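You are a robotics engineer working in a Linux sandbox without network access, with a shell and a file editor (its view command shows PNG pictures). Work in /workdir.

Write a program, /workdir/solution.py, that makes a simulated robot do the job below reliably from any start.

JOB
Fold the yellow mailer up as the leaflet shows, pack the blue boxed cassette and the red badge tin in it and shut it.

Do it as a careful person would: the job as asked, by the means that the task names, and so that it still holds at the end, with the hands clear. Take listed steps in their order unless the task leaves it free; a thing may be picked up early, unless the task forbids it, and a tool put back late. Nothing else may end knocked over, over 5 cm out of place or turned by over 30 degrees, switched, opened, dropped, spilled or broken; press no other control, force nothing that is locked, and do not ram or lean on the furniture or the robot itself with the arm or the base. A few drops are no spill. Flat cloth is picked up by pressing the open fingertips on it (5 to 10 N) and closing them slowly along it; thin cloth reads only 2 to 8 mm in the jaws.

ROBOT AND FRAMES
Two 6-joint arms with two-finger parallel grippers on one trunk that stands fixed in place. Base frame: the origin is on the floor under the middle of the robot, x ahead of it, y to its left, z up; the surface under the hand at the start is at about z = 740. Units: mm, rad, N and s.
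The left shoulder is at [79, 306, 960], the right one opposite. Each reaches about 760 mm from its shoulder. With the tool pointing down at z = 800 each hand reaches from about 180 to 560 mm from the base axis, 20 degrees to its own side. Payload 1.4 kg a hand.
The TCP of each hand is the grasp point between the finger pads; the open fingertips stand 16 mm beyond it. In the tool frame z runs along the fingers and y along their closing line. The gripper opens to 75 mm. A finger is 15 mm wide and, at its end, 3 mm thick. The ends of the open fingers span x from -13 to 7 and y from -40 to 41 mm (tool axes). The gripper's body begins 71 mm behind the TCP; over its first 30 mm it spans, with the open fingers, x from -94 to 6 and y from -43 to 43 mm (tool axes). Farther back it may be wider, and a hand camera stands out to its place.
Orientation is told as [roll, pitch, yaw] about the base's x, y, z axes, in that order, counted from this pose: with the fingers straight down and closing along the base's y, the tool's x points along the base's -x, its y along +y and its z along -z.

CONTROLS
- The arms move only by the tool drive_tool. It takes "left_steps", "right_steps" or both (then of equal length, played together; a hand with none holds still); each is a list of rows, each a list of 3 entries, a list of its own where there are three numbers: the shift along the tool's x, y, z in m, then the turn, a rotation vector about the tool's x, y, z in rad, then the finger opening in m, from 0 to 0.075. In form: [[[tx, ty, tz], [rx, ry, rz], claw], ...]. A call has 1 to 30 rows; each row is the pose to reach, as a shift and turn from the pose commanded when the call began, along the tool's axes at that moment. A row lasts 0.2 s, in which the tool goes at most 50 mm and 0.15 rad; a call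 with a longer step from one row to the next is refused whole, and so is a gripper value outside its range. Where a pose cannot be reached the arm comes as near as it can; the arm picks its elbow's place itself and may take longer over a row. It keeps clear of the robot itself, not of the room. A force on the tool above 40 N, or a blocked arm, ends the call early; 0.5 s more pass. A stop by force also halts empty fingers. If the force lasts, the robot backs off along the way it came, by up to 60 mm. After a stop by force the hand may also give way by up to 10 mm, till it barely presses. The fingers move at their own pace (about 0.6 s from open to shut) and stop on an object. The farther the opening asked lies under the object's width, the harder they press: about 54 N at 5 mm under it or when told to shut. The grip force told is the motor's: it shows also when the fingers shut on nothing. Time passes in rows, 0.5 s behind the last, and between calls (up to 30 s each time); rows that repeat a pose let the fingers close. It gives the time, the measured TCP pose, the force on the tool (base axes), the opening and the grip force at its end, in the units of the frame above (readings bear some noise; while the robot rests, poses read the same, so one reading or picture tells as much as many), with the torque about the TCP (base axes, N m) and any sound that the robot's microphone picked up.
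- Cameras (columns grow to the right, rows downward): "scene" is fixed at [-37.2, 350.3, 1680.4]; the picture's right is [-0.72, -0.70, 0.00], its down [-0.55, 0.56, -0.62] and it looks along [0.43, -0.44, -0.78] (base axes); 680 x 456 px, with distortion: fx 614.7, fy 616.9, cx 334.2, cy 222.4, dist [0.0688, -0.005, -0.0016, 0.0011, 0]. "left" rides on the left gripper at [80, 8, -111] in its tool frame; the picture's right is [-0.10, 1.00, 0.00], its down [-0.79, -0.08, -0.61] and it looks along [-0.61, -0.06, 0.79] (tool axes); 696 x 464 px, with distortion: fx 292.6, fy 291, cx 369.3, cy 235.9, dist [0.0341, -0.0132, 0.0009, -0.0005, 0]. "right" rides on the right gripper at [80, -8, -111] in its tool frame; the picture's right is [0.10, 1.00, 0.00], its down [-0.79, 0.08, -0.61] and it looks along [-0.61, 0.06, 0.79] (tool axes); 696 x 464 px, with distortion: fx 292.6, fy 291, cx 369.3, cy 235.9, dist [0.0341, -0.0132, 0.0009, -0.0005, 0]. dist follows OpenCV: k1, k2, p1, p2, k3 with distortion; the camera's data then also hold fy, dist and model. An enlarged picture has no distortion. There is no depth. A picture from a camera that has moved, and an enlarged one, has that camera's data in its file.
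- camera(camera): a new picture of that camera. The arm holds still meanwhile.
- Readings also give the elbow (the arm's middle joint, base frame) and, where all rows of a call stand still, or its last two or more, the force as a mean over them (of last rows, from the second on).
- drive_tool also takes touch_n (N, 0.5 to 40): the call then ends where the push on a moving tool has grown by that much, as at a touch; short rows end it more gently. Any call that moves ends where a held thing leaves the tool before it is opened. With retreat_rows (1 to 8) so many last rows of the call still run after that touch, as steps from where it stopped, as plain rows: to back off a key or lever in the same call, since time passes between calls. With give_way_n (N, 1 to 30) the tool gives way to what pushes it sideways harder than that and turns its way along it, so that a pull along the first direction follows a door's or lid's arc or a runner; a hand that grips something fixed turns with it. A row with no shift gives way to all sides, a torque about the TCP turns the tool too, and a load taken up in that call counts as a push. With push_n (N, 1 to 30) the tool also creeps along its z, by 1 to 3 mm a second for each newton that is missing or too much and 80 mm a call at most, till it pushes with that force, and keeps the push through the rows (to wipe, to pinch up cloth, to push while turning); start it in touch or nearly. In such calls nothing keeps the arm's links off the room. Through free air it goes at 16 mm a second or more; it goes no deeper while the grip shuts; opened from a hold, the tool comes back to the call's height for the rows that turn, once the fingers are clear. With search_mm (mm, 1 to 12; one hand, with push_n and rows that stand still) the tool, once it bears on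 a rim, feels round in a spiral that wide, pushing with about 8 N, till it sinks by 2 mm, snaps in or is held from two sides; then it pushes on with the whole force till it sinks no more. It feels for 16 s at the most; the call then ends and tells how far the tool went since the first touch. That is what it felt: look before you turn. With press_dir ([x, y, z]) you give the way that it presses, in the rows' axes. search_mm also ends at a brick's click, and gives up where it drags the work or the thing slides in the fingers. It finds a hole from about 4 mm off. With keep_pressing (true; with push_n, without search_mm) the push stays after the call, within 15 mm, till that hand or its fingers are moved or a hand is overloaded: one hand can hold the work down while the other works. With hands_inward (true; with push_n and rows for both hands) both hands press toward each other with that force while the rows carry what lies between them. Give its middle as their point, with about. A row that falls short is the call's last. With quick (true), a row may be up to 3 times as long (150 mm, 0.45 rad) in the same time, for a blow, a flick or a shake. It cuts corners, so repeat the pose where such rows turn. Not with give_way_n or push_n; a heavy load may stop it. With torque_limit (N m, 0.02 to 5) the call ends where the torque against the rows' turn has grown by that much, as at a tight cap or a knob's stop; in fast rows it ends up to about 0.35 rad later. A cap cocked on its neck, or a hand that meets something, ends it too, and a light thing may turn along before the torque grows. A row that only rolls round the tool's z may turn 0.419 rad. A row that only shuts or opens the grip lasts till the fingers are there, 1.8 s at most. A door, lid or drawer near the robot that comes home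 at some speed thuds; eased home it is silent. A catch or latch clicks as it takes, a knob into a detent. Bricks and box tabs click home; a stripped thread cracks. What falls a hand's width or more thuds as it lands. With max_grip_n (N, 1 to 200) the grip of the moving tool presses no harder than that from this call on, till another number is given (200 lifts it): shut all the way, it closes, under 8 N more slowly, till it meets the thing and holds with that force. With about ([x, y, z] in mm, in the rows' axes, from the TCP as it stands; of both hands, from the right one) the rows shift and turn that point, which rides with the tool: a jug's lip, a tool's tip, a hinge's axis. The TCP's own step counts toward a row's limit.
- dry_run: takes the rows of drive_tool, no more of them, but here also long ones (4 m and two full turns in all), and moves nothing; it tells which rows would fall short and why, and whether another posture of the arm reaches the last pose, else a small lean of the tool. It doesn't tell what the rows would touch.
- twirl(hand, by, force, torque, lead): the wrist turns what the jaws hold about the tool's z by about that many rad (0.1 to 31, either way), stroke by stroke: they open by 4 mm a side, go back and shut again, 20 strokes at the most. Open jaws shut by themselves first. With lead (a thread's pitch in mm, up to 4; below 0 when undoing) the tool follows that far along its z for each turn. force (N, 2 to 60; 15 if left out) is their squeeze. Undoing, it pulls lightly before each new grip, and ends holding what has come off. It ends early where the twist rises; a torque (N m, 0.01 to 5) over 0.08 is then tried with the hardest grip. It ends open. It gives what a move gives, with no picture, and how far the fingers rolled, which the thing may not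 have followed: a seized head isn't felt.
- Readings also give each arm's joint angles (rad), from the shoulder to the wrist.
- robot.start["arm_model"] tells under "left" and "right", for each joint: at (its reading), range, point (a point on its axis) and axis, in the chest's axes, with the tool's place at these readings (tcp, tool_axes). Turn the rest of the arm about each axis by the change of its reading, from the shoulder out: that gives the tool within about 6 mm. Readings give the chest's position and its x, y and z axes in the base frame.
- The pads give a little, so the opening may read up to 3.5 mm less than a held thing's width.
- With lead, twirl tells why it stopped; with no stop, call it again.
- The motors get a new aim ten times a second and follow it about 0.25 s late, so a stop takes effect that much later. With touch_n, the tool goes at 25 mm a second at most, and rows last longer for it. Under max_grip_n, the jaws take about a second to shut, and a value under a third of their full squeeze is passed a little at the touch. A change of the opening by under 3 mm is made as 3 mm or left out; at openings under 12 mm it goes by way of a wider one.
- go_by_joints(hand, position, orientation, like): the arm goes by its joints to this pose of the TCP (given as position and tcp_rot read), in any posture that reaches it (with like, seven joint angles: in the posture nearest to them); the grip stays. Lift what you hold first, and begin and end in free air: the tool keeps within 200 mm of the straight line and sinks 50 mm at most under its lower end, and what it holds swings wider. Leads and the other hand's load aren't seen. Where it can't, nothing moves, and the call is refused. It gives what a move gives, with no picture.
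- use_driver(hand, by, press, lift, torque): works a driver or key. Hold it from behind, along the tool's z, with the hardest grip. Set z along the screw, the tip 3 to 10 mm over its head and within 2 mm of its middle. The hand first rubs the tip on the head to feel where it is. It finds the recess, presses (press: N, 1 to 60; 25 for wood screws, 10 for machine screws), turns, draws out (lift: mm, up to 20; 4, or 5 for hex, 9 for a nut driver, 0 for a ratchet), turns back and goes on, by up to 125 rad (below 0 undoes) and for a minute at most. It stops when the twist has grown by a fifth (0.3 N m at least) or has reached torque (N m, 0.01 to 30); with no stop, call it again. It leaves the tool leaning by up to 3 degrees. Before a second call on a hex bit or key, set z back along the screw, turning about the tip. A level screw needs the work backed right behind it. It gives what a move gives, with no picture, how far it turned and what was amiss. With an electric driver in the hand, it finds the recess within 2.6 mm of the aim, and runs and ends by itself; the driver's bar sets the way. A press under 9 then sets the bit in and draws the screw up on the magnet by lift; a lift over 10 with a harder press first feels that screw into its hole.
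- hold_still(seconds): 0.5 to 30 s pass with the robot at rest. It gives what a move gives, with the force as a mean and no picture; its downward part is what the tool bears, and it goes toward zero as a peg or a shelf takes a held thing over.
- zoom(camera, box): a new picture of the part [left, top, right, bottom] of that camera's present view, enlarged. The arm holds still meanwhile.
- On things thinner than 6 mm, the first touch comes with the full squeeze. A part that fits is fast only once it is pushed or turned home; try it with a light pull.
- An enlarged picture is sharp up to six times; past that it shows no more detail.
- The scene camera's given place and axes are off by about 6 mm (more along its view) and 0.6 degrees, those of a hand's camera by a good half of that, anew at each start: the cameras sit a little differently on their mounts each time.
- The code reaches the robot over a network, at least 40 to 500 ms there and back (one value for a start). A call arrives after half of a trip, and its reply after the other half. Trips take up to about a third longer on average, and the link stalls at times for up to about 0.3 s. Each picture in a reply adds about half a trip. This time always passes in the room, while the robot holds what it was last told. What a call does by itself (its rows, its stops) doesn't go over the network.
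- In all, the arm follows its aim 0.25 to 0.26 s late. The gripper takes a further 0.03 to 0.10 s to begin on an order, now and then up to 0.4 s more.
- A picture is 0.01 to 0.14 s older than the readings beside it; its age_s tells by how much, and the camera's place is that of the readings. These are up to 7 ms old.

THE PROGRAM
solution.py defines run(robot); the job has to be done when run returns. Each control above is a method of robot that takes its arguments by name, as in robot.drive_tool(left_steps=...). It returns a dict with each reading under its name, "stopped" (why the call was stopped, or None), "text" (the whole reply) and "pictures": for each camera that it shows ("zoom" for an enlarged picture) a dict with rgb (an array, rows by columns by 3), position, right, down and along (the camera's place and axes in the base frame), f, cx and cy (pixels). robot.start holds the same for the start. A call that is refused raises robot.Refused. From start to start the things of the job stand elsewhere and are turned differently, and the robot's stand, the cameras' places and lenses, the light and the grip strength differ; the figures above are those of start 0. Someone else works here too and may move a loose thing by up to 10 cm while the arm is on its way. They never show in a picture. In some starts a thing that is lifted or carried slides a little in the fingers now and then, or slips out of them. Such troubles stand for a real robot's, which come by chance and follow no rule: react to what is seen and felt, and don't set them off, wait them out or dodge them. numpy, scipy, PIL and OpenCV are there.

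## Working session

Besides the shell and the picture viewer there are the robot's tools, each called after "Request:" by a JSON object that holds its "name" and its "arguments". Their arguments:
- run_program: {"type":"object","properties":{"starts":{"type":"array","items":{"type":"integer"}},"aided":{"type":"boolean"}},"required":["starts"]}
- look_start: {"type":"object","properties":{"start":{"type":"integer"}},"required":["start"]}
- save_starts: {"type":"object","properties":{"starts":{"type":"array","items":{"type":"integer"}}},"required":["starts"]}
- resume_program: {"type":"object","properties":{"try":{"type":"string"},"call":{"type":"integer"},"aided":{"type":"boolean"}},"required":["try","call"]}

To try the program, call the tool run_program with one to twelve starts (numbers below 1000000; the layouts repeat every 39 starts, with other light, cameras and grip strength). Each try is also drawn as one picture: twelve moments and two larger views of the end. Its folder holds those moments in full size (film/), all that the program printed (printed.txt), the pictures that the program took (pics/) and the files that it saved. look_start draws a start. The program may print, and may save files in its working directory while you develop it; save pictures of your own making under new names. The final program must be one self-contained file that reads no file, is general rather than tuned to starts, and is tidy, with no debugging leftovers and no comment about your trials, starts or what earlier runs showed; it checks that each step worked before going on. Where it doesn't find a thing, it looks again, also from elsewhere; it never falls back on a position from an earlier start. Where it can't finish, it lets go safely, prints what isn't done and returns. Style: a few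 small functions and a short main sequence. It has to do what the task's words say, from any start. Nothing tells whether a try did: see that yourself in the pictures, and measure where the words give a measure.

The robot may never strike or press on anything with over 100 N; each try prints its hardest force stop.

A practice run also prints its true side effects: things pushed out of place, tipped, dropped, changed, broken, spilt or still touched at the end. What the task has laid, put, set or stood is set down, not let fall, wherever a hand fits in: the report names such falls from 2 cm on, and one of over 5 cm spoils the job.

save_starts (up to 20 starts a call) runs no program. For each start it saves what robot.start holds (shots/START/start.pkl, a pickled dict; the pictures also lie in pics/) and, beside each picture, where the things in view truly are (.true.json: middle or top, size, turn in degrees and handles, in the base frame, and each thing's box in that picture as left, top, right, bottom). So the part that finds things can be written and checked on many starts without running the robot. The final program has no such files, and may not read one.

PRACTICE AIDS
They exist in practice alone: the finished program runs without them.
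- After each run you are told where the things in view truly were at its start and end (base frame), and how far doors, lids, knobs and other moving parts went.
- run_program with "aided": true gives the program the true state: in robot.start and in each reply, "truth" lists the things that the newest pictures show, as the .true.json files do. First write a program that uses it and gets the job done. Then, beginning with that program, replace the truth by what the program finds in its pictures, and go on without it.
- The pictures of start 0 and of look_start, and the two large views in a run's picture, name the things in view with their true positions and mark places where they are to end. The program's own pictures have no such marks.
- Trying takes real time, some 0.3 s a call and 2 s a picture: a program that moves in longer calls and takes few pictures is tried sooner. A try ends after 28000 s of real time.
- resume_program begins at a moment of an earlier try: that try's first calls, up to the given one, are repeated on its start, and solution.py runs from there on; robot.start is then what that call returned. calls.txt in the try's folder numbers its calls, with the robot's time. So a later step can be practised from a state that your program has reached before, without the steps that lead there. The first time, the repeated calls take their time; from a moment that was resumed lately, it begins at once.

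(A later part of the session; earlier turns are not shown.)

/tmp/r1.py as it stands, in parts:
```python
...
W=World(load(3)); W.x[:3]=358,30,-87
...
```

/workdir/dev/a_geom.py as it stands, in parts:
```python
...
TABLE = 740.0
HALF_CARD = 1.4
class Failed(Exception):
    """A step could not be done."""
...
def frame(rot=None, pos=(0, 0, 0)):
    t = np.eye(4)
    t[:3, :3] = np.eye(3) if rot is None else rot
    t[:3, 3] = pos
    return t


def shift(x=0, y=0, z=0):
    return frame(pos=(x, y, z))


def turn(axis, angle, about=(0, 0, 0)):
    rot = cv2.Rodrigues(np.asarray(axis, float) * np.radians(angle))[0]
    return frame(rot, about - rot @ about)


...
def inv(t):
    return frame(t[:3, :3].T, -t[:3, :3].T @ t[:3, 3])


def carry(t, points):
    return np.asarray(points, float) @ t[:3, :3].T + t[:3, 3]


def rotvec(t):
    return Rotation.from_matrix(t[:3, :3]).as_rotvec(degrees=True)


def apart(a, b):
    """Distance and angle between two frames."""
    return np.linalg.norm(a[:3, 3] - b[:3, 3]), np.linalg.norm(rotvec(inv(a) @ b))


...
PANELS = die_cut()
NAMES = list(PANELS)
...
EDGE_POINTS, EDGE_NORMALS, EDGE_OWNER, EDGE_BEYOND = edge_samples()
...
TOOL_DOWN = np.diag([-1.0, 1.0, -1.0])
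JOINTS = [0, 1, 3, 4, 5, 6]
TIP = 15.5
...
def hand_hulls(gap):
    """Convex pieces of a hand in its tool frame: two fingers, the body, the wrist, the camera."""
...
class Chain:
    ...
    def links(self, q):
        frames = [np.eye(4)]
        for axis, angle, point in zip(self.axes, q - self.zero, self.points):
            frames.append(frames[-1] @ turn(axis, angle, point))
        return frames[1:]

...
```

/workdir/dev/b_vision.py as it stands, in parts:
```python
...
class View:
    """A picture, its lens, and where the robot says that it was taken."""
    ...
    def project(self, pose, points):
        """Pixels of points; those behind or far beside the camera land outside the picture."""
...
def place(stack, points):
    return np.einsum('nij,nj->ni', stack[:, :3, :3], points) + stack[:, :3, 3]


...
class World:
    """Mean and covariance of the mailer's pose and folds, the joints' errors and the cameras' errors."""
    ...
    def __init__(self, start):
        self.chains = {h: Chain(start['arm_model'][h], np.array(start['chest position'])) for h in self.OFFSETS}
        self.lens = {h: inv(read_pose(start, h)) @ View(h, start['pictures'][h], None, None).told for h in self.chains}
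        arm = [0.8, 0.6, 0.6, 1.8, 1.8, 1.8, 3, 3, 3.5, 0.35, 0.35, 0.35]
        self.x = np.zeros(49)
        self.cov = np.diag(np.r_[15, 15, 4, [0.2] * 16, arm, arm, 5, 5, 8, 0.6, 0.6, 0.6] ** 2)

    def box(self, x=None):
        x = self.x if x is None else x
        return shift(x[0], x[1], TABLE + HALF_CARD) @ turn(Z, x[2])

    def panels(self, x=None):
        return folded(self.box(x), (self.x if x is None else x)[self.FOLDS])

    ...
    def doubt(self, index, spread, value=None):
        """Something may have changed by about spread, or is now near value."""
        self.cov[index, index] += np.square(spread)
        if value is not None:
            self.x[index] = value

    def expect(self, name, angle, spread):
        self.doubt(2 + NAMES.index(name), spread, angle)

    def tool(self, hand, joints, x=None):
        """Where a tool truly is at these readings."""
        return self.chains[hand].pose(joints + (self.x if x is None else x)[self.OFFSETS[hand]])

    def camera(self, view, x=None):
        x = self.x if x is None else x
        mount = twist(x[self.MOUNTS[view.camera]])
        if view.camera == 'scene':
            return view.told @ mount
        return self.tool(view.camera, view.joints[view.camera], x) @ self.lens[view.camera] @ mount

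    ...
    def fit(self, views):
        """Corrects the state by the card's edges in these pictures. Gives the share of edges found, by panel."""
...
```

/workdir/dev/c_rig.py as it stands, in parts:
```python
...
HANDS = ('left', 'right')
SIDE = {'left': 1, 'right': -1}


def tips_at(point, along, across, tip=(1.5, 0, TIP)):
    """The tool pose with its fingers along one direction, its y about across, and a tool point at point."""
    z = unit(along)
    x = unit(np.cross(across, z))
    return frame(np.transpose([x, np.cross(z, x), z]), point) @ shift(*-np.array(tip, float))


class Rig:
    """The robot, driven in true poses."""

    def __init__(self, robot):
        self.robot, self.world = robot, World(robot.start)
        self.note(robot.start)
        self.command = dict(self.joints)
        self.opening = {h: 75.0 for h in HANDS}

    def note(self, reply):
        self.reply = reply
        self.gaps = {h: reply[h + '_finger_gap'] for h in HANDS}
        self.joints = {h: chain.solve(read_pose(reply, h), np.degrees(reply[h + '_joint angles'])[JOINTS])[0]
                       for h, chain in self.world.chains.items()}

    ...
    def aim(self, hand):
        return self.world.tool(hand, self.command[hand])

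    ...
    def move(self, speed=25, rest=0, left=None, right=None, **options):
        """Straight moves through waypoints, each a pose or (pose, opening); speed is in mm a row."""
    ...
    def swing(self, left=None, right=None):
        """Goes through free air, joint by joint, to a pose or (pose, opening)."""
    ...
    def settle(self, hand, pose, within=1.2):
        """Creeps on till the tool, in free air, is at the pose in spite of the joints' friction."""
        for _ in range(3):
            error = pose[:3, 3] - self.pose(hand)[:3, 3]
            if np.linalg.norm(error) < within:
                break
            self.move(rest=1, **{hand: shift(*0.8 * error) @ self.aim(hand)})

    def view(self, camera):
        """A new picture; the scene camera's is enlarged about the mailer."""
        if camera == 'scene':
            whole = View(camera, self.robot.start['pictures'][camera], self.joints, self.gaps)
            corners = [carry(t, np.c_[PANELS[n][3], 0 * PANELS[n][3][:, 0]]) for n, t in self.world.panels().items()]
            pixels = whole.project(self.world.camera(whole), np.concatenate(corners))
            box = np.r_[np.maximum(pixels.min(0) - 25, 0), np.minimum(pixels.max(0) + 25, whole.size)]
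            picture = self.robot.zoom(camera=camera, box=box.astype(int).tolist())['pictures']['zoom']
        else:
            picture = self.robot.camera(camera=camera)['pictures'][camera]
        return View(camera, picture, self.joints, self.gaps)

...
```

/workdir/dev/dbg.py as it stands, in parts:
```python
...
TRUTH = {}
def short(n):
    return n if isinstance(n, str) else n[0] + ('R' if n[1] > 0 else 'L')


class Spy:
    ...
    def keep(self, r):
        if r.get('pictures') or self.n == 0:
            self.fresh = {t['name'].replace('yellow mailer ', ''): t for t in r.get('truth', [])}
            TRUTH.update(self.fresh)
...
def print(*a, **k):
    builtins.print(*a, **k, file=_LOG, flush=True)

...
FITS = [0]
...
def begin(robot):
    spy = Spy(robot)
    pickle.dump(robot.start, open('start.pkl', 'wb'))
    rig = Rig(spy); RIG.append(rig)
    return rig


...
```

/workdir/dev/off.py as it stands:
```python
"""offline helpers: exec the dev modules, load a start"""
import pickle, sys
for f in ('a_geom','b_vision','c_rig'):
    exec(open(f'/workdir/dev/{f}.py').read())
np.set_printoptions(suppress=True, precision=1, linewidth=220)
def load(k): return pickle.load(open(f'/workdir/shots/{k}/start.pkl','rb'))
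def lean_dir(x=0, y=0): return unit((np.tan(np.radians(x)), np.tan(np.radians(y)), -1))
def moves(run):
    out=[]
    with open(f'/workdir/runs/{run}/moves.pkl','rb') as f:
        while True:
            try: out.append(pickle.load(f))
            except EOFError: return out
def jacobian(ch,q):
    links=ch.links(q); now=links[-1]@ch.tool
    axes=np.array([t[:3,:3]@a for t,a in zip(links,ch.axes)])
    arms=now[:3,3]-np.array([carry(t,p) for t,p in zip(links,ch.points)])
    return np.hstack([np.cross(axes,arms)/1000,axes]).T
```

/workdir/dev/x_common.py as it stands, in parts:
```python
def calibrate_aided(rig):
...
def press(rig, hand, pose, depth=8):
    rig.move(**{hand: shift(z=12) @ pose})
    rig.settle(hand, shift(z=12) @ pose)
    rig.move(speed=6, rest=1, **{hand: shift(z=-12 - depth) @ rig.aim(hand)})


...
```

View /tmp/m.png

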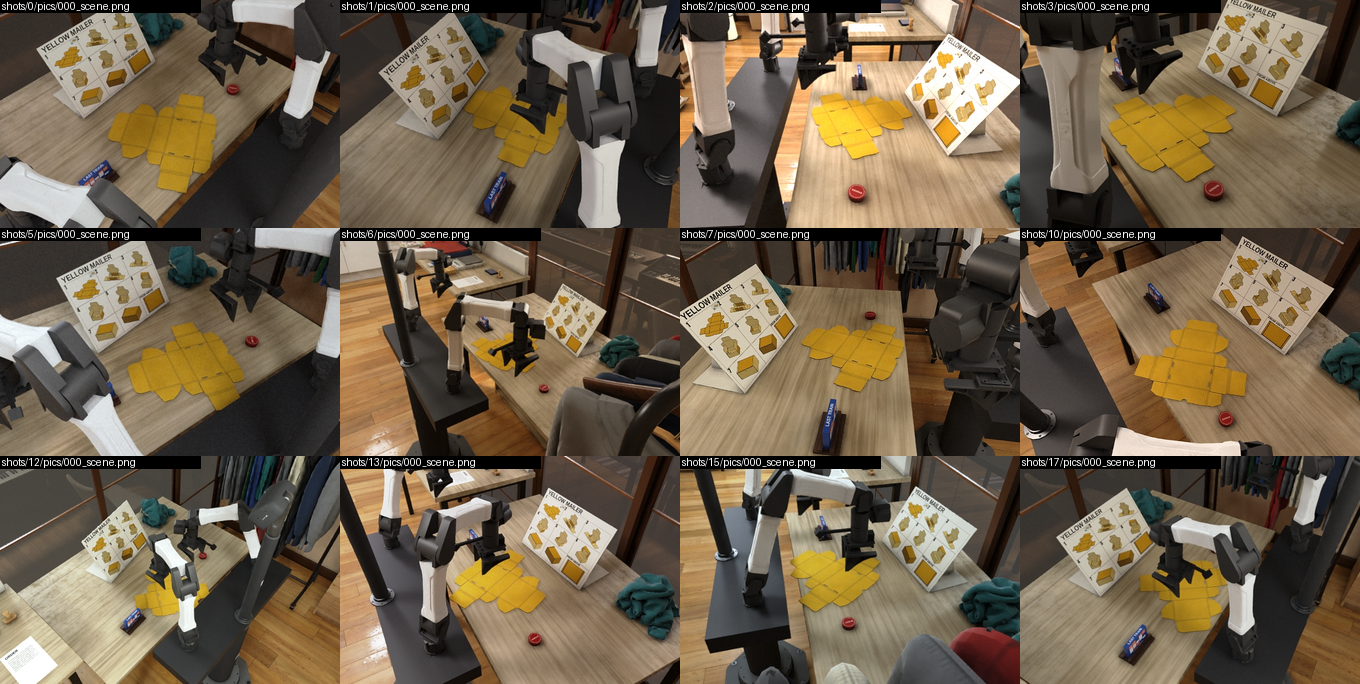

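```bash
cd /workdir && cat > /tmp/top.py <<'E'
exec(open('/workdir/dev/off.py').read())
import json
ims=[]
for k in (0,1,2,5,6,7,10,12,13,15,17,19):
    best=None
    s=load(k); v=View('scene',s['pictures']['scene'],None,None)
    xs=np.arange(1000,0,-4.); ys=np.arange(800,-900,-4.)
    P=np.stack(np.broadcast_arrays(xs[:,None],ys[None],740.),-1)
    px=v.project(v.told,P).astype(np.float32)
    im=cv2.remap(s['pictures']['scene']['rgb'],px[...,0],px[...,1],cv2.INTER_LINEAR)[...,::-1].copy()
    for y in range(-800,801,200): cv2.line(im,((800-y)//4,240),((800-y)//4,250),(0,255,255),1); cv2.putText(im,str(y//100),((800-y)//4-8,238),0,.35,(0,255,255))
    for x in range(200,1000,200): cv2.putText(im,str(x//100)+'-',(0,(1000-x)//4+3),0,.35,(0,255,255))
    cv2.putText(im,str(k),(20,15),0,.5,(0,0,255),2)
    ims.append(im)
cv2.imwrite('/tmp/m.png',np.vstack([np.hstack(ims[i:i+3]) for i in range(0,12,3)]))
E
python3 /tmp/top.py
```

```text
(no output)
```

View /tmp/m.png

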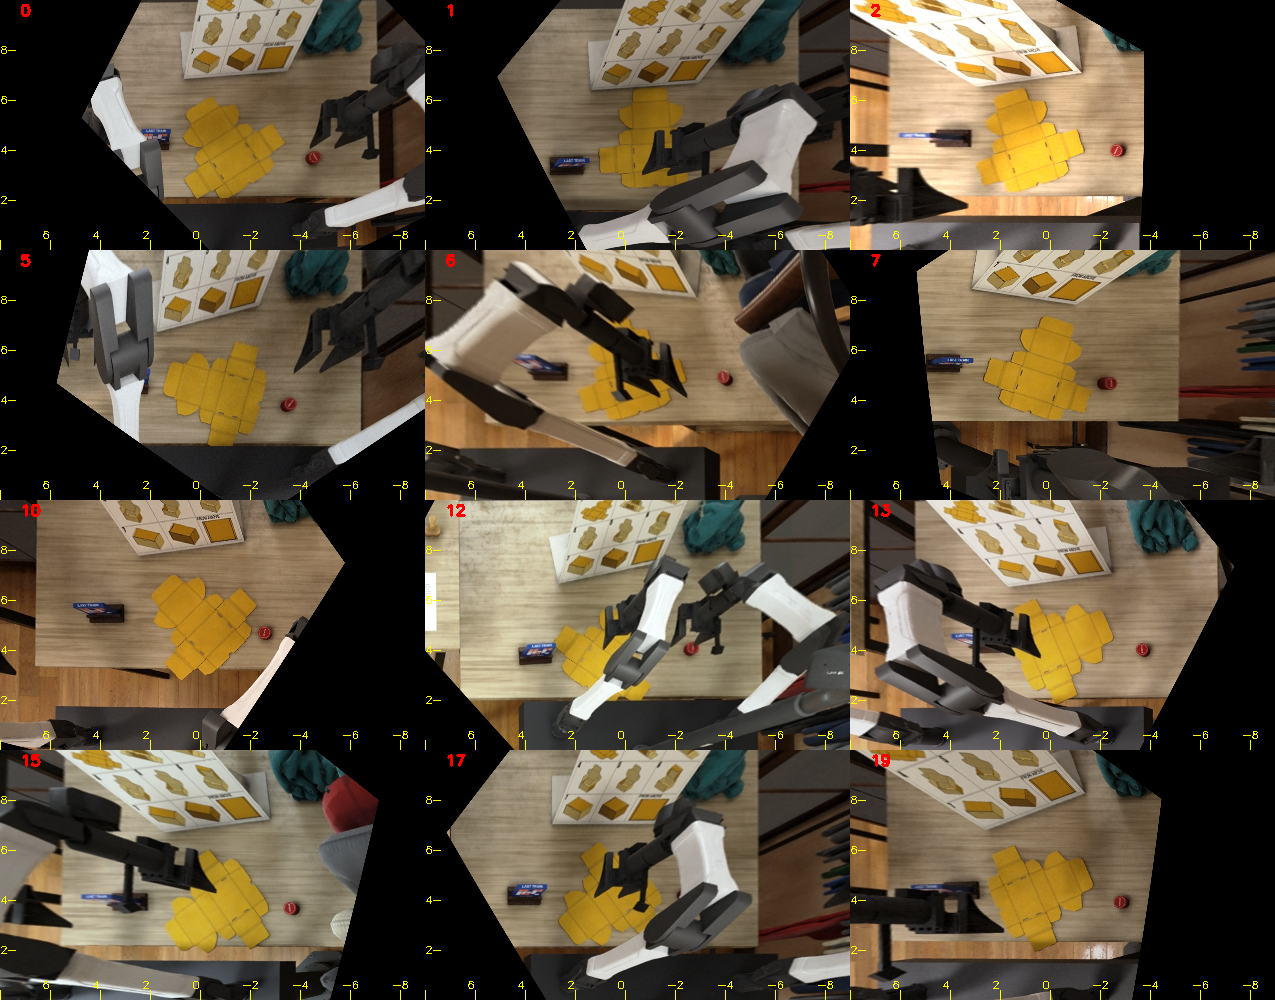

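```bash
cd /workdir
python3 - <<'E'
import re
s=open('/workdir/dev/c_rig.py').read()
a=s.index('def tips_at'); b=s.index('class Rig')
s=s[:a]+'''def pose_at(spot, hand, point, lean=0, pitch=0, yaw=0, finger=0):
    """The tool pose with the fingertips at a point (ahead, to the hand's own side, up) from spot.

    The hand leans to its own side, pitches toward its camera and yaws inward. With finger, the point
    is not between the tips but so far toward the outer one.
    """
    s = SIDE[hand]
    return (spot @ shift(point[0], s * point[1], point[2]) @ turn(Z, -s * yaw) @ turn(X, -s * lean)
            @ turn(Y, -pitch) @ frame(TOOL_DOWN) @ shift(-1.5, -s * finger, -TIP))


'''+s[b:]
s=s.replace("SIDE = {'left': 1, 'right': -1}\n","SIDE = {'left': 1, 'right': -1}\nOTHER = {'left': 'right', 'right': 'left'}\n")
a=s.index('    def view(self')
s=s[:a]+'''    def press(self, hand, force, route=None, rest=7, **options):
        """Presses straight down, on the spot or along a route."""
        self.move(rest=rest, push_n=force, press_dir=(-self.aim(hand)[2, :3]).tolist(),
                  **{hand: self.aim(hand) if route is None else route}, **options)

    def rebase(self, hand):
        """Pressing shifts the commanded pose by an unknown amount; this sets it anew, in free air."""
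        pose = self.world.chains[hand].pose(self.joints[hand])
        self.command[hand] = self.joints[hand]
        angles = Rotation.from_matrix(pose[:3, :3] @ TOOL_DOWN).as_euler('xyz')
        self.note(self.robot.go_by_joints(hand=hand, position=pose[:3, 3].tolist(), orientation=angles.tolist()))

    def spot(self):
        """The mailer's frame, turned by quarter turns so that its x points away from the robot."""
        return self.world.box() @ turn(Z, -90 * np.round(self.world.x[2] / 90))

'''+s[a:]
open('/workdir/dev/c_rig.py','w').write(s)
E
cat > dev/d_fold.py <<'E'


# ---------------------------------------------------------------- basic handling

REACH_OF_TIP = 4.5


def polar(radius, angle):
    return radius * np.array([np.cos(np.radians(angle)), np.sin(np.radians(angle))])


def behind(radius, angle):
    """Where a fingertip is, seen along a crease, that holds a panel at this angle."""
    return polar(radius, angle) + polar(REACH_OF_TIP, angle - 90)


def stand_back(rig, *hands, height=150):
    """Takes hands to where they are out of the way and see the mailer."""
    spot = rig.spot()
    rig.swing(**{h: (pose_at(spot, h, (-40, 170, height), lean=30, pitch=5), 75) for h in hands})


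def survey(rig, *cameras, moved=(5, 5, 2), **_):
    rig.world.doubt(np.arange(3), moved)
    return rig.look(*cameras)


def come_down(rig, hand, pose, opening, height=90):
    """Brings a hand from above to just over a pose."""
    rig.swing(**{hand: (shift(z=height) @ pose, opening)})
    rig.move(**{hand: shift(z=8) @ pose})
    rig.settle(hand, shift(z=8) @ pose)


def hold_down(rig, hand, pose, opening, force=22):
    come_down(rig, hand, pose, opening)
    rig.press(hand, force, keep_pressing=True)


def let_up(rig, hand, height=100):
    rig.move(rest=1, **{hand: shift(z=height) @ rig.aim(hand)})
    rig.rebase(hand)


def slide_mailer(rig, goal, anchor, heading=None):
    """Slides the mailer to a frame under two fingertips that press on it at the anchor."""
    world = rig.world
    for _ in range(4):
        now = world.box()
        start, end, by = carry(now, anchor), carry(goal, anchor), rotvec(goal @ inv(now))[2]
        if np.linalg.norm(end - start) < 15 and abs(by) < 4:
            return
        hand = 'left' if start[1] > 40 else 'right'
        end[1] = max(end[1], -40) if hand == 'left' else end[1]
        first = -SIDE[hand] * 25 - by / 2 if heading is None else (world.x[2] + heading + 180) % 360 - 180

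        def grip(point, angle):
            return pose_at(shift(*point) @ turn(Z, angle), hand, (0, 0, 0))
        stand_back(rig, OTHER[hand], height=200)
        come_down(rig, hand, grip(start, first), 60)
        rig.press(hand, 12)
        lag = rig.aim(hand) @ inv(grip(start, first))
        rig.press(hand, 12, [lag @ grip(end, first + by * part) for part in (0, 0.5, 1)], rest=2, speed=18)
        moved = rig.pose(hand) @ inv(grip(start, first)) @ now
        let_up(rig, hand)
        world.doubt(np.arange(3), (10, 10, 5), (*moved[:2, 3], rotvec(moved)[2]))
        stand_back(rig, *HANDS)
        survey(rig, *HANDS)
    raise Failed('the mailer does not follow the fingers')


def pinch_up(rig, name, ahead, roll=50):
    """Gives a flat flap a first bend: one fingertip presses inside its crease, the other lifts its edge."""
    hand, world = 'right', rig.world
    _, crease, axis, outline = PANELS[name]
    outward = np.cross(Z, axis)
    width = (outline @ outward[:2]).max() - crease @ outward

    def pinch(angle, opening):
        spot = rig.spot()
        inside = carry(inv(spot) @ world.box(), crease - 8 * outward)[1] * SIDE[hand]
        return pose_at(spot, hand, (ahead, inside, HALF_CARD), lean=-np.sign(inside) * angle,
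                       finger=-np.sign(inside) * opening / 2)
    rig.swing(**{hand: (shift(z=60) @ pinch(-2.4, 75), 75)})
    survey(rig, hand, moved=(2, 2, 0.5))
    come_down(rig, hand, pinch(-2.4, 75), 75, 25)
    lag = rig.aim(hand) @ inv(pinch(-2.4, 75))
    rig.press(hand, 20, rest=8)
    rig.move(rest=8, max_grip_n=14, **{hand: (lag @ pinch(-2.4, width + 8), width - 5)})
    rig.press(hand, 20, [lag @ pinch(a, width + 8) for a in (-1.8, -1.2, -0.6, 0, 0.5, 1, 2, 3, 5, 8)], rest=0)
    for angles in np.array_split(np.linspace(12, roll, 9), 2):
        rig.press(hand, 20, [lag @ pinch(a, width + 6) for a in angles], rest=0)
    watch(rig, 'pinched', hand)
    rig.move(rest=3, **{hand: (shift(z=10) @ lag @ pinch(roll, 75), 75)})
    rig.move(**{hand: [shift(z=45) @ lag @ pinch(roll / 2, 75), shift(z=80) @ lag @ pinch(0, 75)]})
    rig.rebase(hand)
    world.expect(name, 18, 10)
    if isinstance(name, tuple):
        world.expect(('top', name[1]), 4, 5)
    survey(rig, hand)


# ---------------------------------------------------------------- front and back walls

def bend_wall(rig, name, hand, angle):
    """Pushes the front or the back wall over to an angle while the other hand holds the base down."""
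    world, holder = rig.world, OTHER[hand]
    spot, now = rig.spot(), world.angle(name)
    stand = (10, 38) if name == 'back' else (25, 5)
    hold_down(rig, holder, pose_at(spot, holder, (-30, stand[0], 0), lean=stand[1]), 0, 25)

    def tip(place, lean=48):
        return pose_at(spot, hand, (-30, 54 + place[0], place[1]), lean=lean)
    if now > 45:
        route = [behind(50, now - 25)]
    elif name == 'back':
        route = [(235, 10), (205, 10), polar(203, 30), polar(188, 60), polar(150, 72), polar(100, 76), polar(52, 76)]
    else:
        route = [(72, 11), (50, 11), behind(48, 40)]
    rig.swing(**{hand: (shift(z=50) @ tip(np.add(route[0], (35, 0))), 0)})
    rig.move(**{hand: tip(route[0])})
    rig.settle(hand, tip(route[0]))
    route += [behind(50, a) for a in np.linspace(80, angle, 6)]
    rig.move(speed=14, rest=1, **{hand: [tip(p) for p in route[1:]]})
    rig.settle(hand, tip(route[-1]))
    watch(rig, 'bent', hand)
    rig.move(speed=14, **{hand: [tip(behind(50, a)) for a in np.linspace(angle, 65, 6)[1:]] + [tip((70, 70))]})
    world.expect(name, 0.63 * angle - 15, 8)
    if name == 'back':
        world.expect('lid', -5, 12)
        world.doubt(2 + NAMES.index('tuck'), 8)
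    let_up(rig, holder)
    stand_back(rig, *HANDS)
    survey(rig, *HANDS)


def set_crease(rig, name, bend, angle, wanted):
    """Bends a crease further and further till it stays within the wanted angles by itself."""
    for _ in range(4):
        bend(angle)
        rest = rig.world.angle(name)
        if rest > wanted[0]:
            return
        if rest > 45:
            angle = min(angle + (np.mean(wanted) - rest) / 0.7, 175)
    raise Failed(f'the {name} does not stay up')


# ---------------------------------------------------------------- ears and side walls

MAILER_SIDE = {'left': -1, 'right': 1}


def hold_base(rig, hand, beside=25):
    hold_down(rig, hand, pose_at(rig.spot(), hand, (0, beside, 0), pitch=25, yaw=90), 50)


def bend_ear(rig, hand, wall, angle):
    """Turns an ear in to an angle with the closed fingers."""
    spot, end = rig.spot(), 1 if wall == 'back' else -1
    name = (wall + ' ear', MAILER_SIDE[hand])

    def tip(radius, turned, height=20):
        out, inward = behind(radius, turned)
        swung = np.interp(turned, (60, 150), (0, 1)) * (end > 0)
        return pose_at(spot, hand, (end * (56 - inward), 80 + out, height), lean=47 - 8 * swung, yaw=-55 * swung)
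    first = rig.world.angle(name) - 35
    rig.swing(**{hand: (shift(y=SIDE[hand] * 70) @ tip(45, first, 70), 0)})
    rig.move(**{hand: tip(45, first)})
    rig.move(speed=12, rest=1, **{hand: [tip(38, a) for a in np.linspace(first + 20, angle, 9)]})
    rig.settle(hand, tip(38, angle))
    watch(rig, 'bent', hand)
    rig.move(speed=14, **{hand: [tip(38, a) for a in np.linspace(angle, 50, 6)[1:]] + [shift(y=SIDE[hand] * 60) @ tip(45, 50, 80)]})
    rig.world.expect(name, 0.63 * angle - 15, 12)
    rig.world.doubt(2 + NAMES.index(wall), 3)
    stand_back(rig, hand)
    survey(rig, hand, moved=(3, 3, 2))


def roll_side(rig, hand):
    """Lifts a side strip and rolls it over the ears: the inner finger folds, the outer one backs the wall."""
    spot, side = rig.spot(), MAILER_SIDE[hand]

    def fingers(outer, inner, radius, lean, backing):
        top = np.array([83.2, 0]) + polar(61.2, outer) + polar(6.6, outer + inner / 2)
        tip = top + polar(radius, outer + inner) + polar(np.interp(inner + outer, (150, 210), (4.5, 2)), outer + inner - 90)
        normal = polar(1, outer - 90)
        opening = backing * np.clip((2 - (tip - (83.2, 0)) @ normal) / (polar(1, -lean) @ normal), 0, 75)
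        pitch = np.interp(outer, (25, 55), (0, 25))
        return pose_at(spot, hand, (-5, *tip), lean=lean, pitch=pitch, finger=-opening / 2), opening

    def scoop(out, height):
        return pose_at(spot, hand, (-5, out, height), lean=45)
    rig.swing(**{hand: (scoop(222, 90), 0)})
    rig.move(**{hand: scoop(222, 9)})
    rig.settle(hand, scoop(222, 9))
    rig.move(speed=10, **{hand: [scoop(197, 9), fingers(12, 30, 46, 45, 0), fingers(25, 45, 45, 45, 0),
                                 fingers(45, 70, 43, 45, 0)]})
    watch(rig, 'lifted', hand)
    rig.move(speed=8, rest=1, **{hand: [fingers(50, 90, 43, 48, 1), fingers(60, 100, 43, 42, 1),
                                        fingers(75, 100, 43, 30, 1), fingers(90, 100, 43, 20, 1)]})
    watch(rig, 'up', hand)
    rig.move(speed=6, rest=1, max_grip_n=20, **{hand: [fingers(90, a, 43, lean, 1) for a, lean in ((120, 18), (140, 14), (160, 7), (172, 1))]})
    watch(rig, 'over', hand)
    pose = fingers(90, 180, 43, 0, 1)[0]
    rig.move(rest=8, **{hand: (pose, 0)})
    watch(rig, 'squeezed', hand)
    rig.move(rest=3, **{hand: (pose, 30)})
    rig.move(**{hand: shift(-30, 0, 80) @ pose})
    for name in ('outer', 'top', 'inner', 'front ear', 'back ear'):
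        rig.world.expect((name, side), 90, 3)
    for name in ('front', 'back'):
        rig.world.expect(name, 89, 2)
    stand_back(rig, hand)
    survey(rig, hand, moved=(3, 3, 2))


def lying(x, y, yaw):
    return shift(x, y, TABLE + HALF_CARD) @ turn(Z, yaw)


def prepare(rig, ahead, limit):
    middle = min(-110, limit - 345)
    slide_mailer(rig, lying(ahead - 55, middle, -90), (0, 55, 0))
    for side in (1, -1):
        pinch_up(rig, ('inner', side), 0)
    slide_mailer(rig, lying(ahead, middle + 55, 180), (0, 55, 0))
    pinch_up(rig, 'front', -35)
    pinch_up(rig, 'tuck', -10)
    stand_back(rig, 'right')


def raise_walls(rig):
    for name, hand in (('back', 'right'), ('front', 'left')):
        set_crease(rig, name, lambda angle: bend_wall(rig, name, hand, angle), 156, (81, 89))


def fold_ears(rig):
    for hand in ('right', 'left'):
        hold_base(rig, OTHER[hand])
        for wall in ('front', 'back'):
            set_crease(rig, (wall + ' ear', MAILER_SIDE[hand]), lambda angle: bend_ear(rig, hand, wall, angle), 155, (60, 90))
        let_up(rig, OTHER[hand])
        stand_back(rig, OTHER[hand])


def roll_sides(rig):
    for hand in ('right', 'left'):
        hold_base(rig, OTHER[hand])
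        roll_side(rig, hand)
        let_up(rig, OTHER[hand])
        stand_back(rig, OTHER[hand])
E
cat > dev/mock.py <<'E'
"""offline: perfect robot, reports reach and clearance per calling function"""
import inspect, collections
from scipy.spatial import ConvexHull
exec(open('/workdir/dev/off.py').read())
import os
for f in ('d_fold','e_pack'):
    if os.path.exists(f'/workdir/dev/{f}.py'): exec(open(f'/workdir/dev/{f}.py').read())
def watch(*a,**k): pass
def grid(outline):
    lo,hi=outline.min(0),outline.max(0)
    g=np.stack(np.meshgrid(np.arange(lo[0],hi[0],6),np.arange(lo[1],hi[1],6)),-1).reshape(-1,2)
    g=g[[cv2.pointPolygonTest(outline.astype(np.float32),tuple(p),False)>=0 for p in g]]
    return np.c_[g,0*g[:,0]]
CLOUD={n:np.r_[grid(PANELS[n][3]),EDGE_POINTS[EDGE_OWNER==k]] for k,n in enumerate(NAMES)}
PIECES=['finger','finger','body','wrist','camera','stalk']
EQ=[ConvexHull(p).equations for p in hand_hulls(0)]
def surface(p):
    w=np.random.RandomState(0).dirichlet(np.ones(len(p))*.15,150); return np.r_[p,w@p]
def depth(tool,gap,pts):
    q=carry(inv(tool),pts); out=[]
    for k,e in enumerate(EQ):
        qq=q-(0,(gap/2,-gap/2,0,0,0,0)[k],0)
        out.append(-(qq@e[:,:3].T+e[:,3]).max(1).min())
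    return out
def nm(n): return n if isinstance(n,str) else n[0]+'LR'[n[1]>0]
class Mock(Rig):
    def __init__(self,start,box,stand=None):
        self.world=World(start); self.note(start); self.command=dict(self.joints); self.opening={h:75. for h in HANDS}
        self.world.x[:3]=box; self.found=collections.OrderedDict(); self.rows=0; self.pics=0; self.hit=True
        self.obst={} if stand is None else {'cassette':np.array([(stand[0]+a,stand[1]+b,818) for a in (-9,9) for b in range(-55,56,5)]),'stand':np.array([(stand[0]+a,stand[1]+b,760) for a in range(-35,36,10) for b in range(-65,66,10)])}
    def where(self):
        st=[f for f in inspect.stack(0) if f.filename=='<string>' and f.function not in ('move','swing','play','settle','press','<lambda>','<dictcomp>','<module>','set_crease')]
        return '<'.join(f'{f.function}:{f.lineno}' for f in st[:2])
    def put(self,w,k,v): d=self.found.setdefault(w,{}); d[k]=max(d.get(k,-1e9),v)
    def play(self,tracks,**o):
        w=self.where(); W=self.world
        obst={nm(n):carry(t,CLOUD[n]) for n,t in W.panels().items() if n!='base'}|self.obst
        n=len(next(iter(tracks.values()))); self.rows+=n+2.5*np.ceil(n/30)+2
        for i in range(n):
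            for h,t in tracks.items():
                d,a=apart(W.chains[h].pose(self.command[h]),W.chains[h].pose(t[i][0]))
                if d>50 or a>8.5: self.put(w,'STEP',max(d,a))
                self.command[h],self.opening[h]=t[i]
            self.joints=dict(self.command); self.gaps=dict(self.opening)
            for h in tracks:
                ch=W.chains[h]; q=self.joints[h]; m=np.minimum(q-ch.limits[0],ch.limits[1]-q)
                if m.min()<8: self.put(w,f'{h[0]}:J{JOINTS[m.argmin()]+1}',-m.min())
                if q[2]>self.ELBOW[1] or q[2]<self.ELBOW[0]: self.put(w,f'{h[0]}:elbow',q[2])
                if not self.hit: continue
                T=self.pose(h); g=self.gaps[h]
                for k,p in enumerate(hand_hulls(g)):
                    z=carry(T,p[4:] if k<2 else p)[:,2].min()-TABLE
                    if z<8: self.put(w,f'{h[0]}:{PIECES[k]}/table',-z)
                O=OTHER[h]; other={'hand':np.concatenate([carry(self.pose(O),surface(p)) for p in hand_hulls(self.gaps[O])])} if np.linalg.norm(T[:3,3]-self.pose(O)[:3,3])<330 else {}
                for name,pts in (obst|other).items():
                    for k,d in enumerate(depth(T,g,pts)):
                        if d>(-10 if name in('hand','cassette','stand') else -3): self.put(w,f'{h[0]}:{PIECES[k]}/{name}',d)
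    ELBOW=(-1e9,1e9)
    def rebase(self,h): self.rows+=6
    def look(self,*c): self.pics+=len(c); return {}
    def report(self):
        for w,d in self.found.items(): print(w,' '.join(f'{k}={v:.0f}' for k,v in d.items()))
        self.found.clear(); print('time',self.rows*.2,'pics',self.pics)
E
cat > /tmp/t1.py <<'E'
exec(open('/workdir/dev/mock.py').read())
s=load(13); print(s['arm_model']['left']['range'])
r=Mock(s,(407,22,-157),(438,248))
try:
    stand_back(r,*HANDS)
    prepare(r,382,248); raise_walls(r)
    slide_mailer(r,lying(382,-142,-90),(0,-5,0),180)
    fold_ears(r); roll_sides(r)
finally: r.report()
E
time python3 /tmp/t1.py
```

```text
[[-2.58309, 3.01942], [-1.53589, 2.05949], [0.0, 0.0], [0.03491, 3.05433], [-1.53589, 1.53589], [0.03491, 3.10669], [-2.05949, 2.05949]]
where:32<pinch_up:84 r:camera/hand=8 r:wrist/hand=32 r:stalk/hand=10 r:finger/hand=-8 r:body/hand=2
where:32<come_down:30 r:body/hand=-3 r:wrist/hand=31 r:camera/hand=-2 r:stalk/hand=7 r:finger/lid=8 r:finger/tuck=12 r:body/tuck=20 r:wrist/tuck=1 r:finger/wingL=-1 l:finger/tuck=1 l:body/tuck=0
where:32<come_down:31 r:wrist/hand=26 r:stalk/hand=-4 r:body/lid=9 r:body/tuck=-0 r:wrist/tuck=-1
where:32<pinch_up:88 r:wrist/hand=26 r:stalk/hand=-4
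where:32<pinch_up:89 r:wrist/hand=29 r:stalk/hand=-8
where:32<pinch_up:90 r:wrist/hand=32 r:stalk/hand=-7
where:32<pinch_up:92 r:wrist/hand=5 r:stalk/hand=-3
where:32<pinch_up:95 r:body/hand=-0 r:wrist/hand=29 r:stalk/hand=11 r:finger/hand=6 r:camera/hand=-7
where:32<stand_back:20 l:finger/hand=8 l:body/hand=14 l:wrist/hand=0 r:body/tuck=20 r:finger/tuck=11 r:finger/lid=1 l:finger/tuck=12 l:body/tuck=6
where:32<bend_wall:124 r:finger/tuck=4 l:wrist/cassette=-8 l:finger/front=2
where:32<hold_down:37 r:body/lid=9 r:wrist/tuck=-1
where:32<bend_wall:120 l:body/cassette=-2
where:32<bend_wall:121 l:body/cassette=3 l:wrist/cassette=-1
where:32<let_up:41 r:body/lid=17 r:wrist/tuck=-3 r:body/tuck=15 r:finger/back=5 r:finger/lid=12 r:stalk/lid=2 r:stalk/tuck=8 r:finger/tuck=11
where:32<slide_mailer:63 r:finger/back=9 r:finger/lid=12 r:finger/wingL=9 r:body/lid=18 r:body/wingL=19 r:wrist/lid=32 r:wrist/wingL=5 r:camera/lid=7 r:wrist/tuck=32 r:camera/wingR=18 r:stalk/lid=7 r:stalk/wingR=2
where:32<bend_ear:169 r:finger/front earR=4 l:finger/front earL=4
where:32<bend_ear:170 r:finger/front earR=5 r:body/wingR=9 r:finger/wingR=3 r:body/back earR=-1 r:finger/back earR=5 r:camera/hand=2 r:body/front earR=-2 l:finger/front earL=5 l:body/wingL=9 l:finger/wingL=3 l:body/back earL=-1 l:finger/back earL=5 l:camera/hand=2 l:body/front earL=-2
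where:32<bend_ear:173 r:finger/wingR=3 r:body/wingR=9 r:finger/front earR=1 r:camera/hand=-7 r:finger/back earR=4 l:finger/wingL=3 l:body/wingL=9 l:finger/front earL=1 l:camera/hand=-7 l:finger/back earL=4
where:32<bend_ear:168 r:J5=-7
where:32<roll_side:197 r:finger/innerR=3 l:wrist/cassette=-6 l:finger/innerL=3
where:32<roll_side:200 r:finger/front earR=1 r:finger/hand=-6 l:finger/front earL=1 l:finger/hand=-5
where:32<roll_side:203 r:finger/front earR=1 r:finger/hand=-5 r:body/hand=-4 r:finger/back earR=1 l:finger/front earL=1 l:finger/hand=-5 l:body/hand=-4 l:finger/back earL=1
where:32<roll_side:206 r:finger/front earR=6 r:finger/back earR=1 r:body/hand=-5 l:finger/front earL=6 l:finger/back earL=3 l:body/hand=-5
where:32<roll_side:208 r:body/hand=-5 l:body/hand=-5
where:32<roll_side:209 r:finger/hand=-10 r:body/hand=-5 l:finger/hand=-10 l:body/hand=-5
where:32<roll_side:195 l:body/cassette=-1 l:wrist/cassette=-0
time 352.8 pics 24
real	0m6.978s
user	0m6.952s
sys	0m0.089s
```

```bash
cd /workdir && python3 - <<'E'
s=open('dev/mock.py').read()
s=s.replace("not in ('move',","not in ('where','move',")
s=s.replace("        for w,d in self.found.items(): print(w,' '.join(f'{k}={v:.0f}' for k,v in d.items()))",
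"        for w,d in self.found.items():\n            t=' '.join(f'{k}={v:.0f}' for k,v in d.items() if (v>least or ':J' in k or 'cass' in k) and not (only and k[0]!=only and '/' in k))\n            if t: print(w,t)")
s=s.replace("def report(self):","def report(self,least=0,only=None):")
open('dev/mock.py','w').write(s)
s=open('dev/d_fold.py').read()
s=s.replace('''def stand_back(rig, *hands, height=150):
    """Takes hands to where they are out of the way and see the mailer."""
    spot = rig.spot()
    rig.swing(**{h: (pose_at(spot, h, (-40, 170, height), lean=30, pitch=5), 75) for h in hands})
''','''def stand_back(rig, *hands, out=180, height=160):
    """Takes hands to where they are out of the way and see the mailer."""
    spot = shift(*rig.world.box()[:3, 3])
    rig.swing(**{h: (pose_at(spot, h, (-40, out, height), lean=30, pitch=5), 75) for h in hands})
''')
s=s.replace("stand_back(rig, OTHER[hand], height=200)","stand_back(rig, OTHER[hand], out=300)")
s=s.replace('''def hold_down(rig, hand, pose, opening, force=22):
    come_down(rig, hand, pose, opening)
''','''def hold_down(rig, hand, pose, opening, force=22, height=90):
    come_down(rig, hand, pose, opening, height)
''')
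s=s.replace('''    rig.swing(**{hand: (shift(z=height) @ pose, opening)})
    rig.move(**{hand: shift(z=8) @ pose})
''','''    if height > 150:
        rig.move(speed=45, **{hand: shift(z=max(pose[2, 3] + height - rig.aim(hand)[2, 3], 0)) @ rig.aim(hand)})
    rig.swing(**{hand: (shift(z=height) @ pose, opening)})
    rig.move(speed=30, **{hand: shift(z=8) @ pose})
''')
s=s.replace('''    stand = (10, 38) if name == 'back' else (25, 5)
    hold_down(rig, holder, pose_at(spot, holder, (-30, stand[0], 0), lean=stand[1]), 0, 25)
''','''    beside, lean, height = (10, 38, 90) if name == 'back' else (20, 0, 240)
    hold_down(rig, holder, pose_at(spot, holder, (-30, beside, 0), lean=lean), 0, 25, height)
''')
s=s.replace('''    let_up(rig, holder)
    stand_back(rig, *HANDS)
    survey(rig, *HANDS)


def set''','''    let_up(rig, holder, height)
    stand_back(rig, *HANDS, height=max(height, 160))
    survey(rig, *HANDS)


def set''')
s=s.replace("come_down(rig, hand, grip(start, first), 60)","come_down(rig, hand, grip(start, first), 60, height)").replace("        let_up(rig, hand)\n        world.doubt","        let_up(rig, hand, height)\n        world.doubt")
s=s.replace("    world = rig.world\n    for _ in range(4):\n        now = world.box()","    world, height = rig.world, 60 if heading is None else 240\n    for _ in range(4):\n        now = world.box()")
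s=s.replace('''    for side in (1, -1):
        pinch_up''','''    stand_back(rig, 'left', out=400)
    for side in (1, -1):
        pinch_up''').replace('''    pinch_up(rig, 'front', -35)
    pinch_up(rig, 'tuck', -10)
    stand_back(rig, 'right')
''','''    stand_back(rig, 'left', out=300)
    pinch_up(rig, 'front', -35)
    pinch_up(rig, 'tuck', -10)
''').replace("limit - 345","limit - 360")
s=s.replace("lean=47 - 8 * swung, yaw=-55 * swung)","lean=47 - EAR[0] * swung,\n                       pitch=EAR[1] * (end > 0) * (1 - swung), yaw=-EAR[2] * swung)").replace("np.interp(turned, (60, 150), (0, 1))","np.interp(turned, EAR[3:], (0, 1))")
s=s.replace("MAILER_SIDE = {","EAR = [5, 20, 55, 70, 140]\nMAILER_SIDE = {")
open('dev/d_fold.py','w').write(s)
E
cat > /tmp/t2.py <<'E'
exec(open('/workdir/dev/mock.py').read())
s=load(13)
for e in ([5,20,55,70,140],[0,20,50,80,130],[0,15,40,60,120],[0,25,45,80,140],[5,25,65,80,150]):
    EAR[:]=e
    r=Mock(s,(382,-150,-90),(438,248)); W=r.world; r.hit=False
    for n,a in (('front',84),('back',84),('lid',-5),('tuck',18),(('inner',1),20),(('inner',-1),20),(('front ear',1),78)): W.expect(n,a,0)
    stand_back(r,*HANDS); hold_base(r,'left'); r.hit=True
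    bend_ear(r,'right','back',155); print(e); r.report(-8)
E
python3 /tmp/t2.py; python3 - <<'E'
exec(open('/workdir/dev/off.py').read())
s=load(13); W=World(s); ch=W.chains['right']
for e in (2,30,60,104,150):
    q=ch.zero.copy(); q[2]=e; L=ch.links(q); print(e,np.linalg.norm(carry(L[3],ch.points[3])-ch.points[1]))
print(ch.points, ch.tool[:3,3])
E
```

```text
[5, 20, 55, 70, 140]
bend_ear:174 r:finger/back earR=4 r:finger/front earR=4 r:body/front earR=0 r:camera/hand=0 r:body/wingR=-3
bend_ear:177 r:finger/front earR=4
time 25.1 pics 1
[0, 20, 50, 80, 130]
bend_ear:174 r:finger/back earR=4 r:finger/front earR=7 r:body/front earR=-3 r:body/wingR=-2
bend_ear:177 r:finger/front earR=7
time 25.3 pics 1
[0, 15, 40, 60, 120]
bend_ear:174 r:finger/back earR=4 r:finger/front earR=0 r:body/wingR=8
bend_ear:177 r:finger/front earR=0 r:body/wingR=-2
time 24.5 pics 1
[0, 25, 45, 80, 140]
bend_ear:174 r:finger/back earR=5 r:finger/front earR=3 r:body/wingR=3
bend_ear:177 r:finger/front earR=3
time 24.900000000000002 pics 1
[5, 25, 65, 80, 150]
bend_ear:174 r:finger/back earR=5 r:finger/front earR=7 r:body/front earR=8 r:camera/hand=4
bend_ear:177 r:finger/front earR=6 r:body/front earR=2 r:camera/hand=-6
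time 25.900000000000002 pics 1
2 513.4972817932783
30 511.04925259857396
60 474.7945501180584
104 364.3789373399757
150 192.72193327215246
[[  60.  -300.1  919. ]
 [  77.3 -290.1  959.9]
 [ 131.7 -258.7 1216.3]
 [ 350.2 -132.7 1218.3]
 [ 384.8 -112.7 1144.6]
 [ 350.7 -132.1 1109. ]] [ 307.1 -131.5  977.9]
```

```bash
cd /workdir && sed -i 's/^EAR = .*/EAR = [3, 22, 50, 70, 135]/' dev/d_fold.py && cat > dev/e_pack.py <<'E'


# ---------------------------------------------------------------- tin and cassette

def park_tin(rig, tin, beyond):
    """Moves the tin to the right where it takes up room that the folding needs."""
    if tin[1] < beyond + 10:
        return
    start, end = (pose_at(shift(x, y, TABLE), 'right', (0, 0, 4)) for x, y in (tin[:2], (tin[0], beyond)))
    come_down(rig, 'right', shift(z=25) @ start, 75, 40)
    lag = rig.aim('right') @ inv(shift(z=33) @ start)
    rig.move(speed=12, rest=1, right=lag @ start)
    rig.move(rest=7, max_grip_n=20, right=(lag @ start, 40))
    rig.move(speed=15, rest=1, right=[shift(z=10) @ lag @ start, shift(z=10) @ lag @ end, lag @ end])
    rig.move(rest=3, right=(lag @ end, 75))
    rig.move(right=shift(z=80) @ end)
E
cat >> dev/dbg.py <<'E'


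TNAME = {'front': 'front wall', 'back': 'back wall', 'lid': 'lid', 'tuck': 'tuck flap'}
for _s, _w in ((1, 'right'), (-1, 'left')):
    TNAME.update({('front ear', _s): _w + ' front ear', ('back ear', _s): _w + ' back ear', ('wing', _s): _w + ' lid wing',
                  ('outer', _s): _w + ' outer wall', ('top', _s): _w + ' wall top', ('inner', _s): _w + ' inner wall'})
OVERRIDE = [True]
_look = Rig.look
def _l(self, *cams, **kw):
    seen = {}
    views = []
    for c in cams:
        views.append(self.view(c)); seen.update(self.robot.fresh)
    W = self.world
    out = W.fit(views, **kw)
    s = f'[{self.robot.n}] fit{FITS[0]} {"".join(c[0] for c in cams)} found {np.sum(list(out.values()), 0) if out else 0} box {W.x[:3]}'
    m = seen.get('yellow mailer')
    if m:
        e = W.x[:3] - (*m['centre'][:2], m['yaw']); e[2] = (e[2] + 180) % 360 - 180
        s += f' err {e} tilt {m["tilt"]}'
        if OVERRIDE[0] and (abs(e) > (14, 14, 5)).any():
            W.x[:3] -= e; s += ' OVERRIDE'
    for n in NAMES[1:]:
        t = seen.get(TNAME[n])
        if t and (abs(t['now']) > 1.5 or abs(W.angle(n)) > 1.5):
            s += f' {short(n)} {W.angle(n):.0f}/{t["now"]:.0f}'
            if OVERRIDE[0] and abs(W.angle(n) - t['now']) > 4:
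                W.expect(n, t['now'], 1); s += '!'
    print(s)
    return out
Rig.look = _l


def watch(rig, tag, hand, cam=None):
    B = inv(rig.spot()); g = rig.gaps[hand] / 2
    rig.robot.camera(camera=cam or hand)
    f = rig.robot.fresh
    print(f'[{rig.robot.n}]', tag, hand[0], 'tips', carry(B @ rig.pose(hand), [(1.5, -g, TIP), (1.5, g, TIP)]).ravel().round(), 'aim-pose', (carry(B @ rig.aim(hand), (0, 0, TIP)) - carry(B @ rig.pose(hand), (0, 0, TIP))).round(),
          'F', np.round(rig.reply[hand + '_ft_force']), 'gap', rig.gaps[hand], ' '.join(f'{short(n)}={f[TNAME[n]]["now"]:.0f}' for n in NAMES[1:] if TNAME[n] in f and abs(f[TNAME[n]]['now']) > 1.5),
          [(t['centre'], t['yaw'], t['tilt']) for k, t in f.items() if k == 'yellow mailer'])
E
cat > build.sh <<'E'
#!/bin/bash
# usage: build.sh main.py  -> solution.py (development build with dbg.py)
cd /workdir; cat dev/a_geom.py dev/b_vision.py dev/c_rig.py dev/d_fold.py dev/e_pack.py dev/dbg.py "$@" > solution.py; python3 -c "import ast;ast.parse(open('solution.py').read())"
E
cat > dev/x4.py <<'E'


def run(robot):
    rig = begin(robot); W = rig.world
    try:
        calibrate_aided(rig)
        tin, stand = TRUTH['red badge tin']['centre'], TRUTH['blue boxed cassette']['centre']
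        ahead = max(375, min(W.x[0], tin[0]) - 25)
        middle, last = min(-110, stand[1] - 360), min(-55, stand[1] - 405)
        stand_back(rig, *HANDS)
        rig.swing(right=pose_at(shift(*tin), 'right', (0, 0, 100))); rig.robot.camera(camera='right')
        park_tin(rig, TRUTH['red badge tin']['centre'], min(middle - 300, last - 280))
        prepare(rig, ahead, stand[1])
        raise_walls(rig)
        slide_mailer(rig, lying(ahead, last, -90), (0, -5, 0), 180)
    except Failed as e:
        print('FAILED', e)
    rig.robot.hold_still(seconds=0.5)
E
./build.sh dev/x_common.py dev/x4.py
```

```text
(no output)
```

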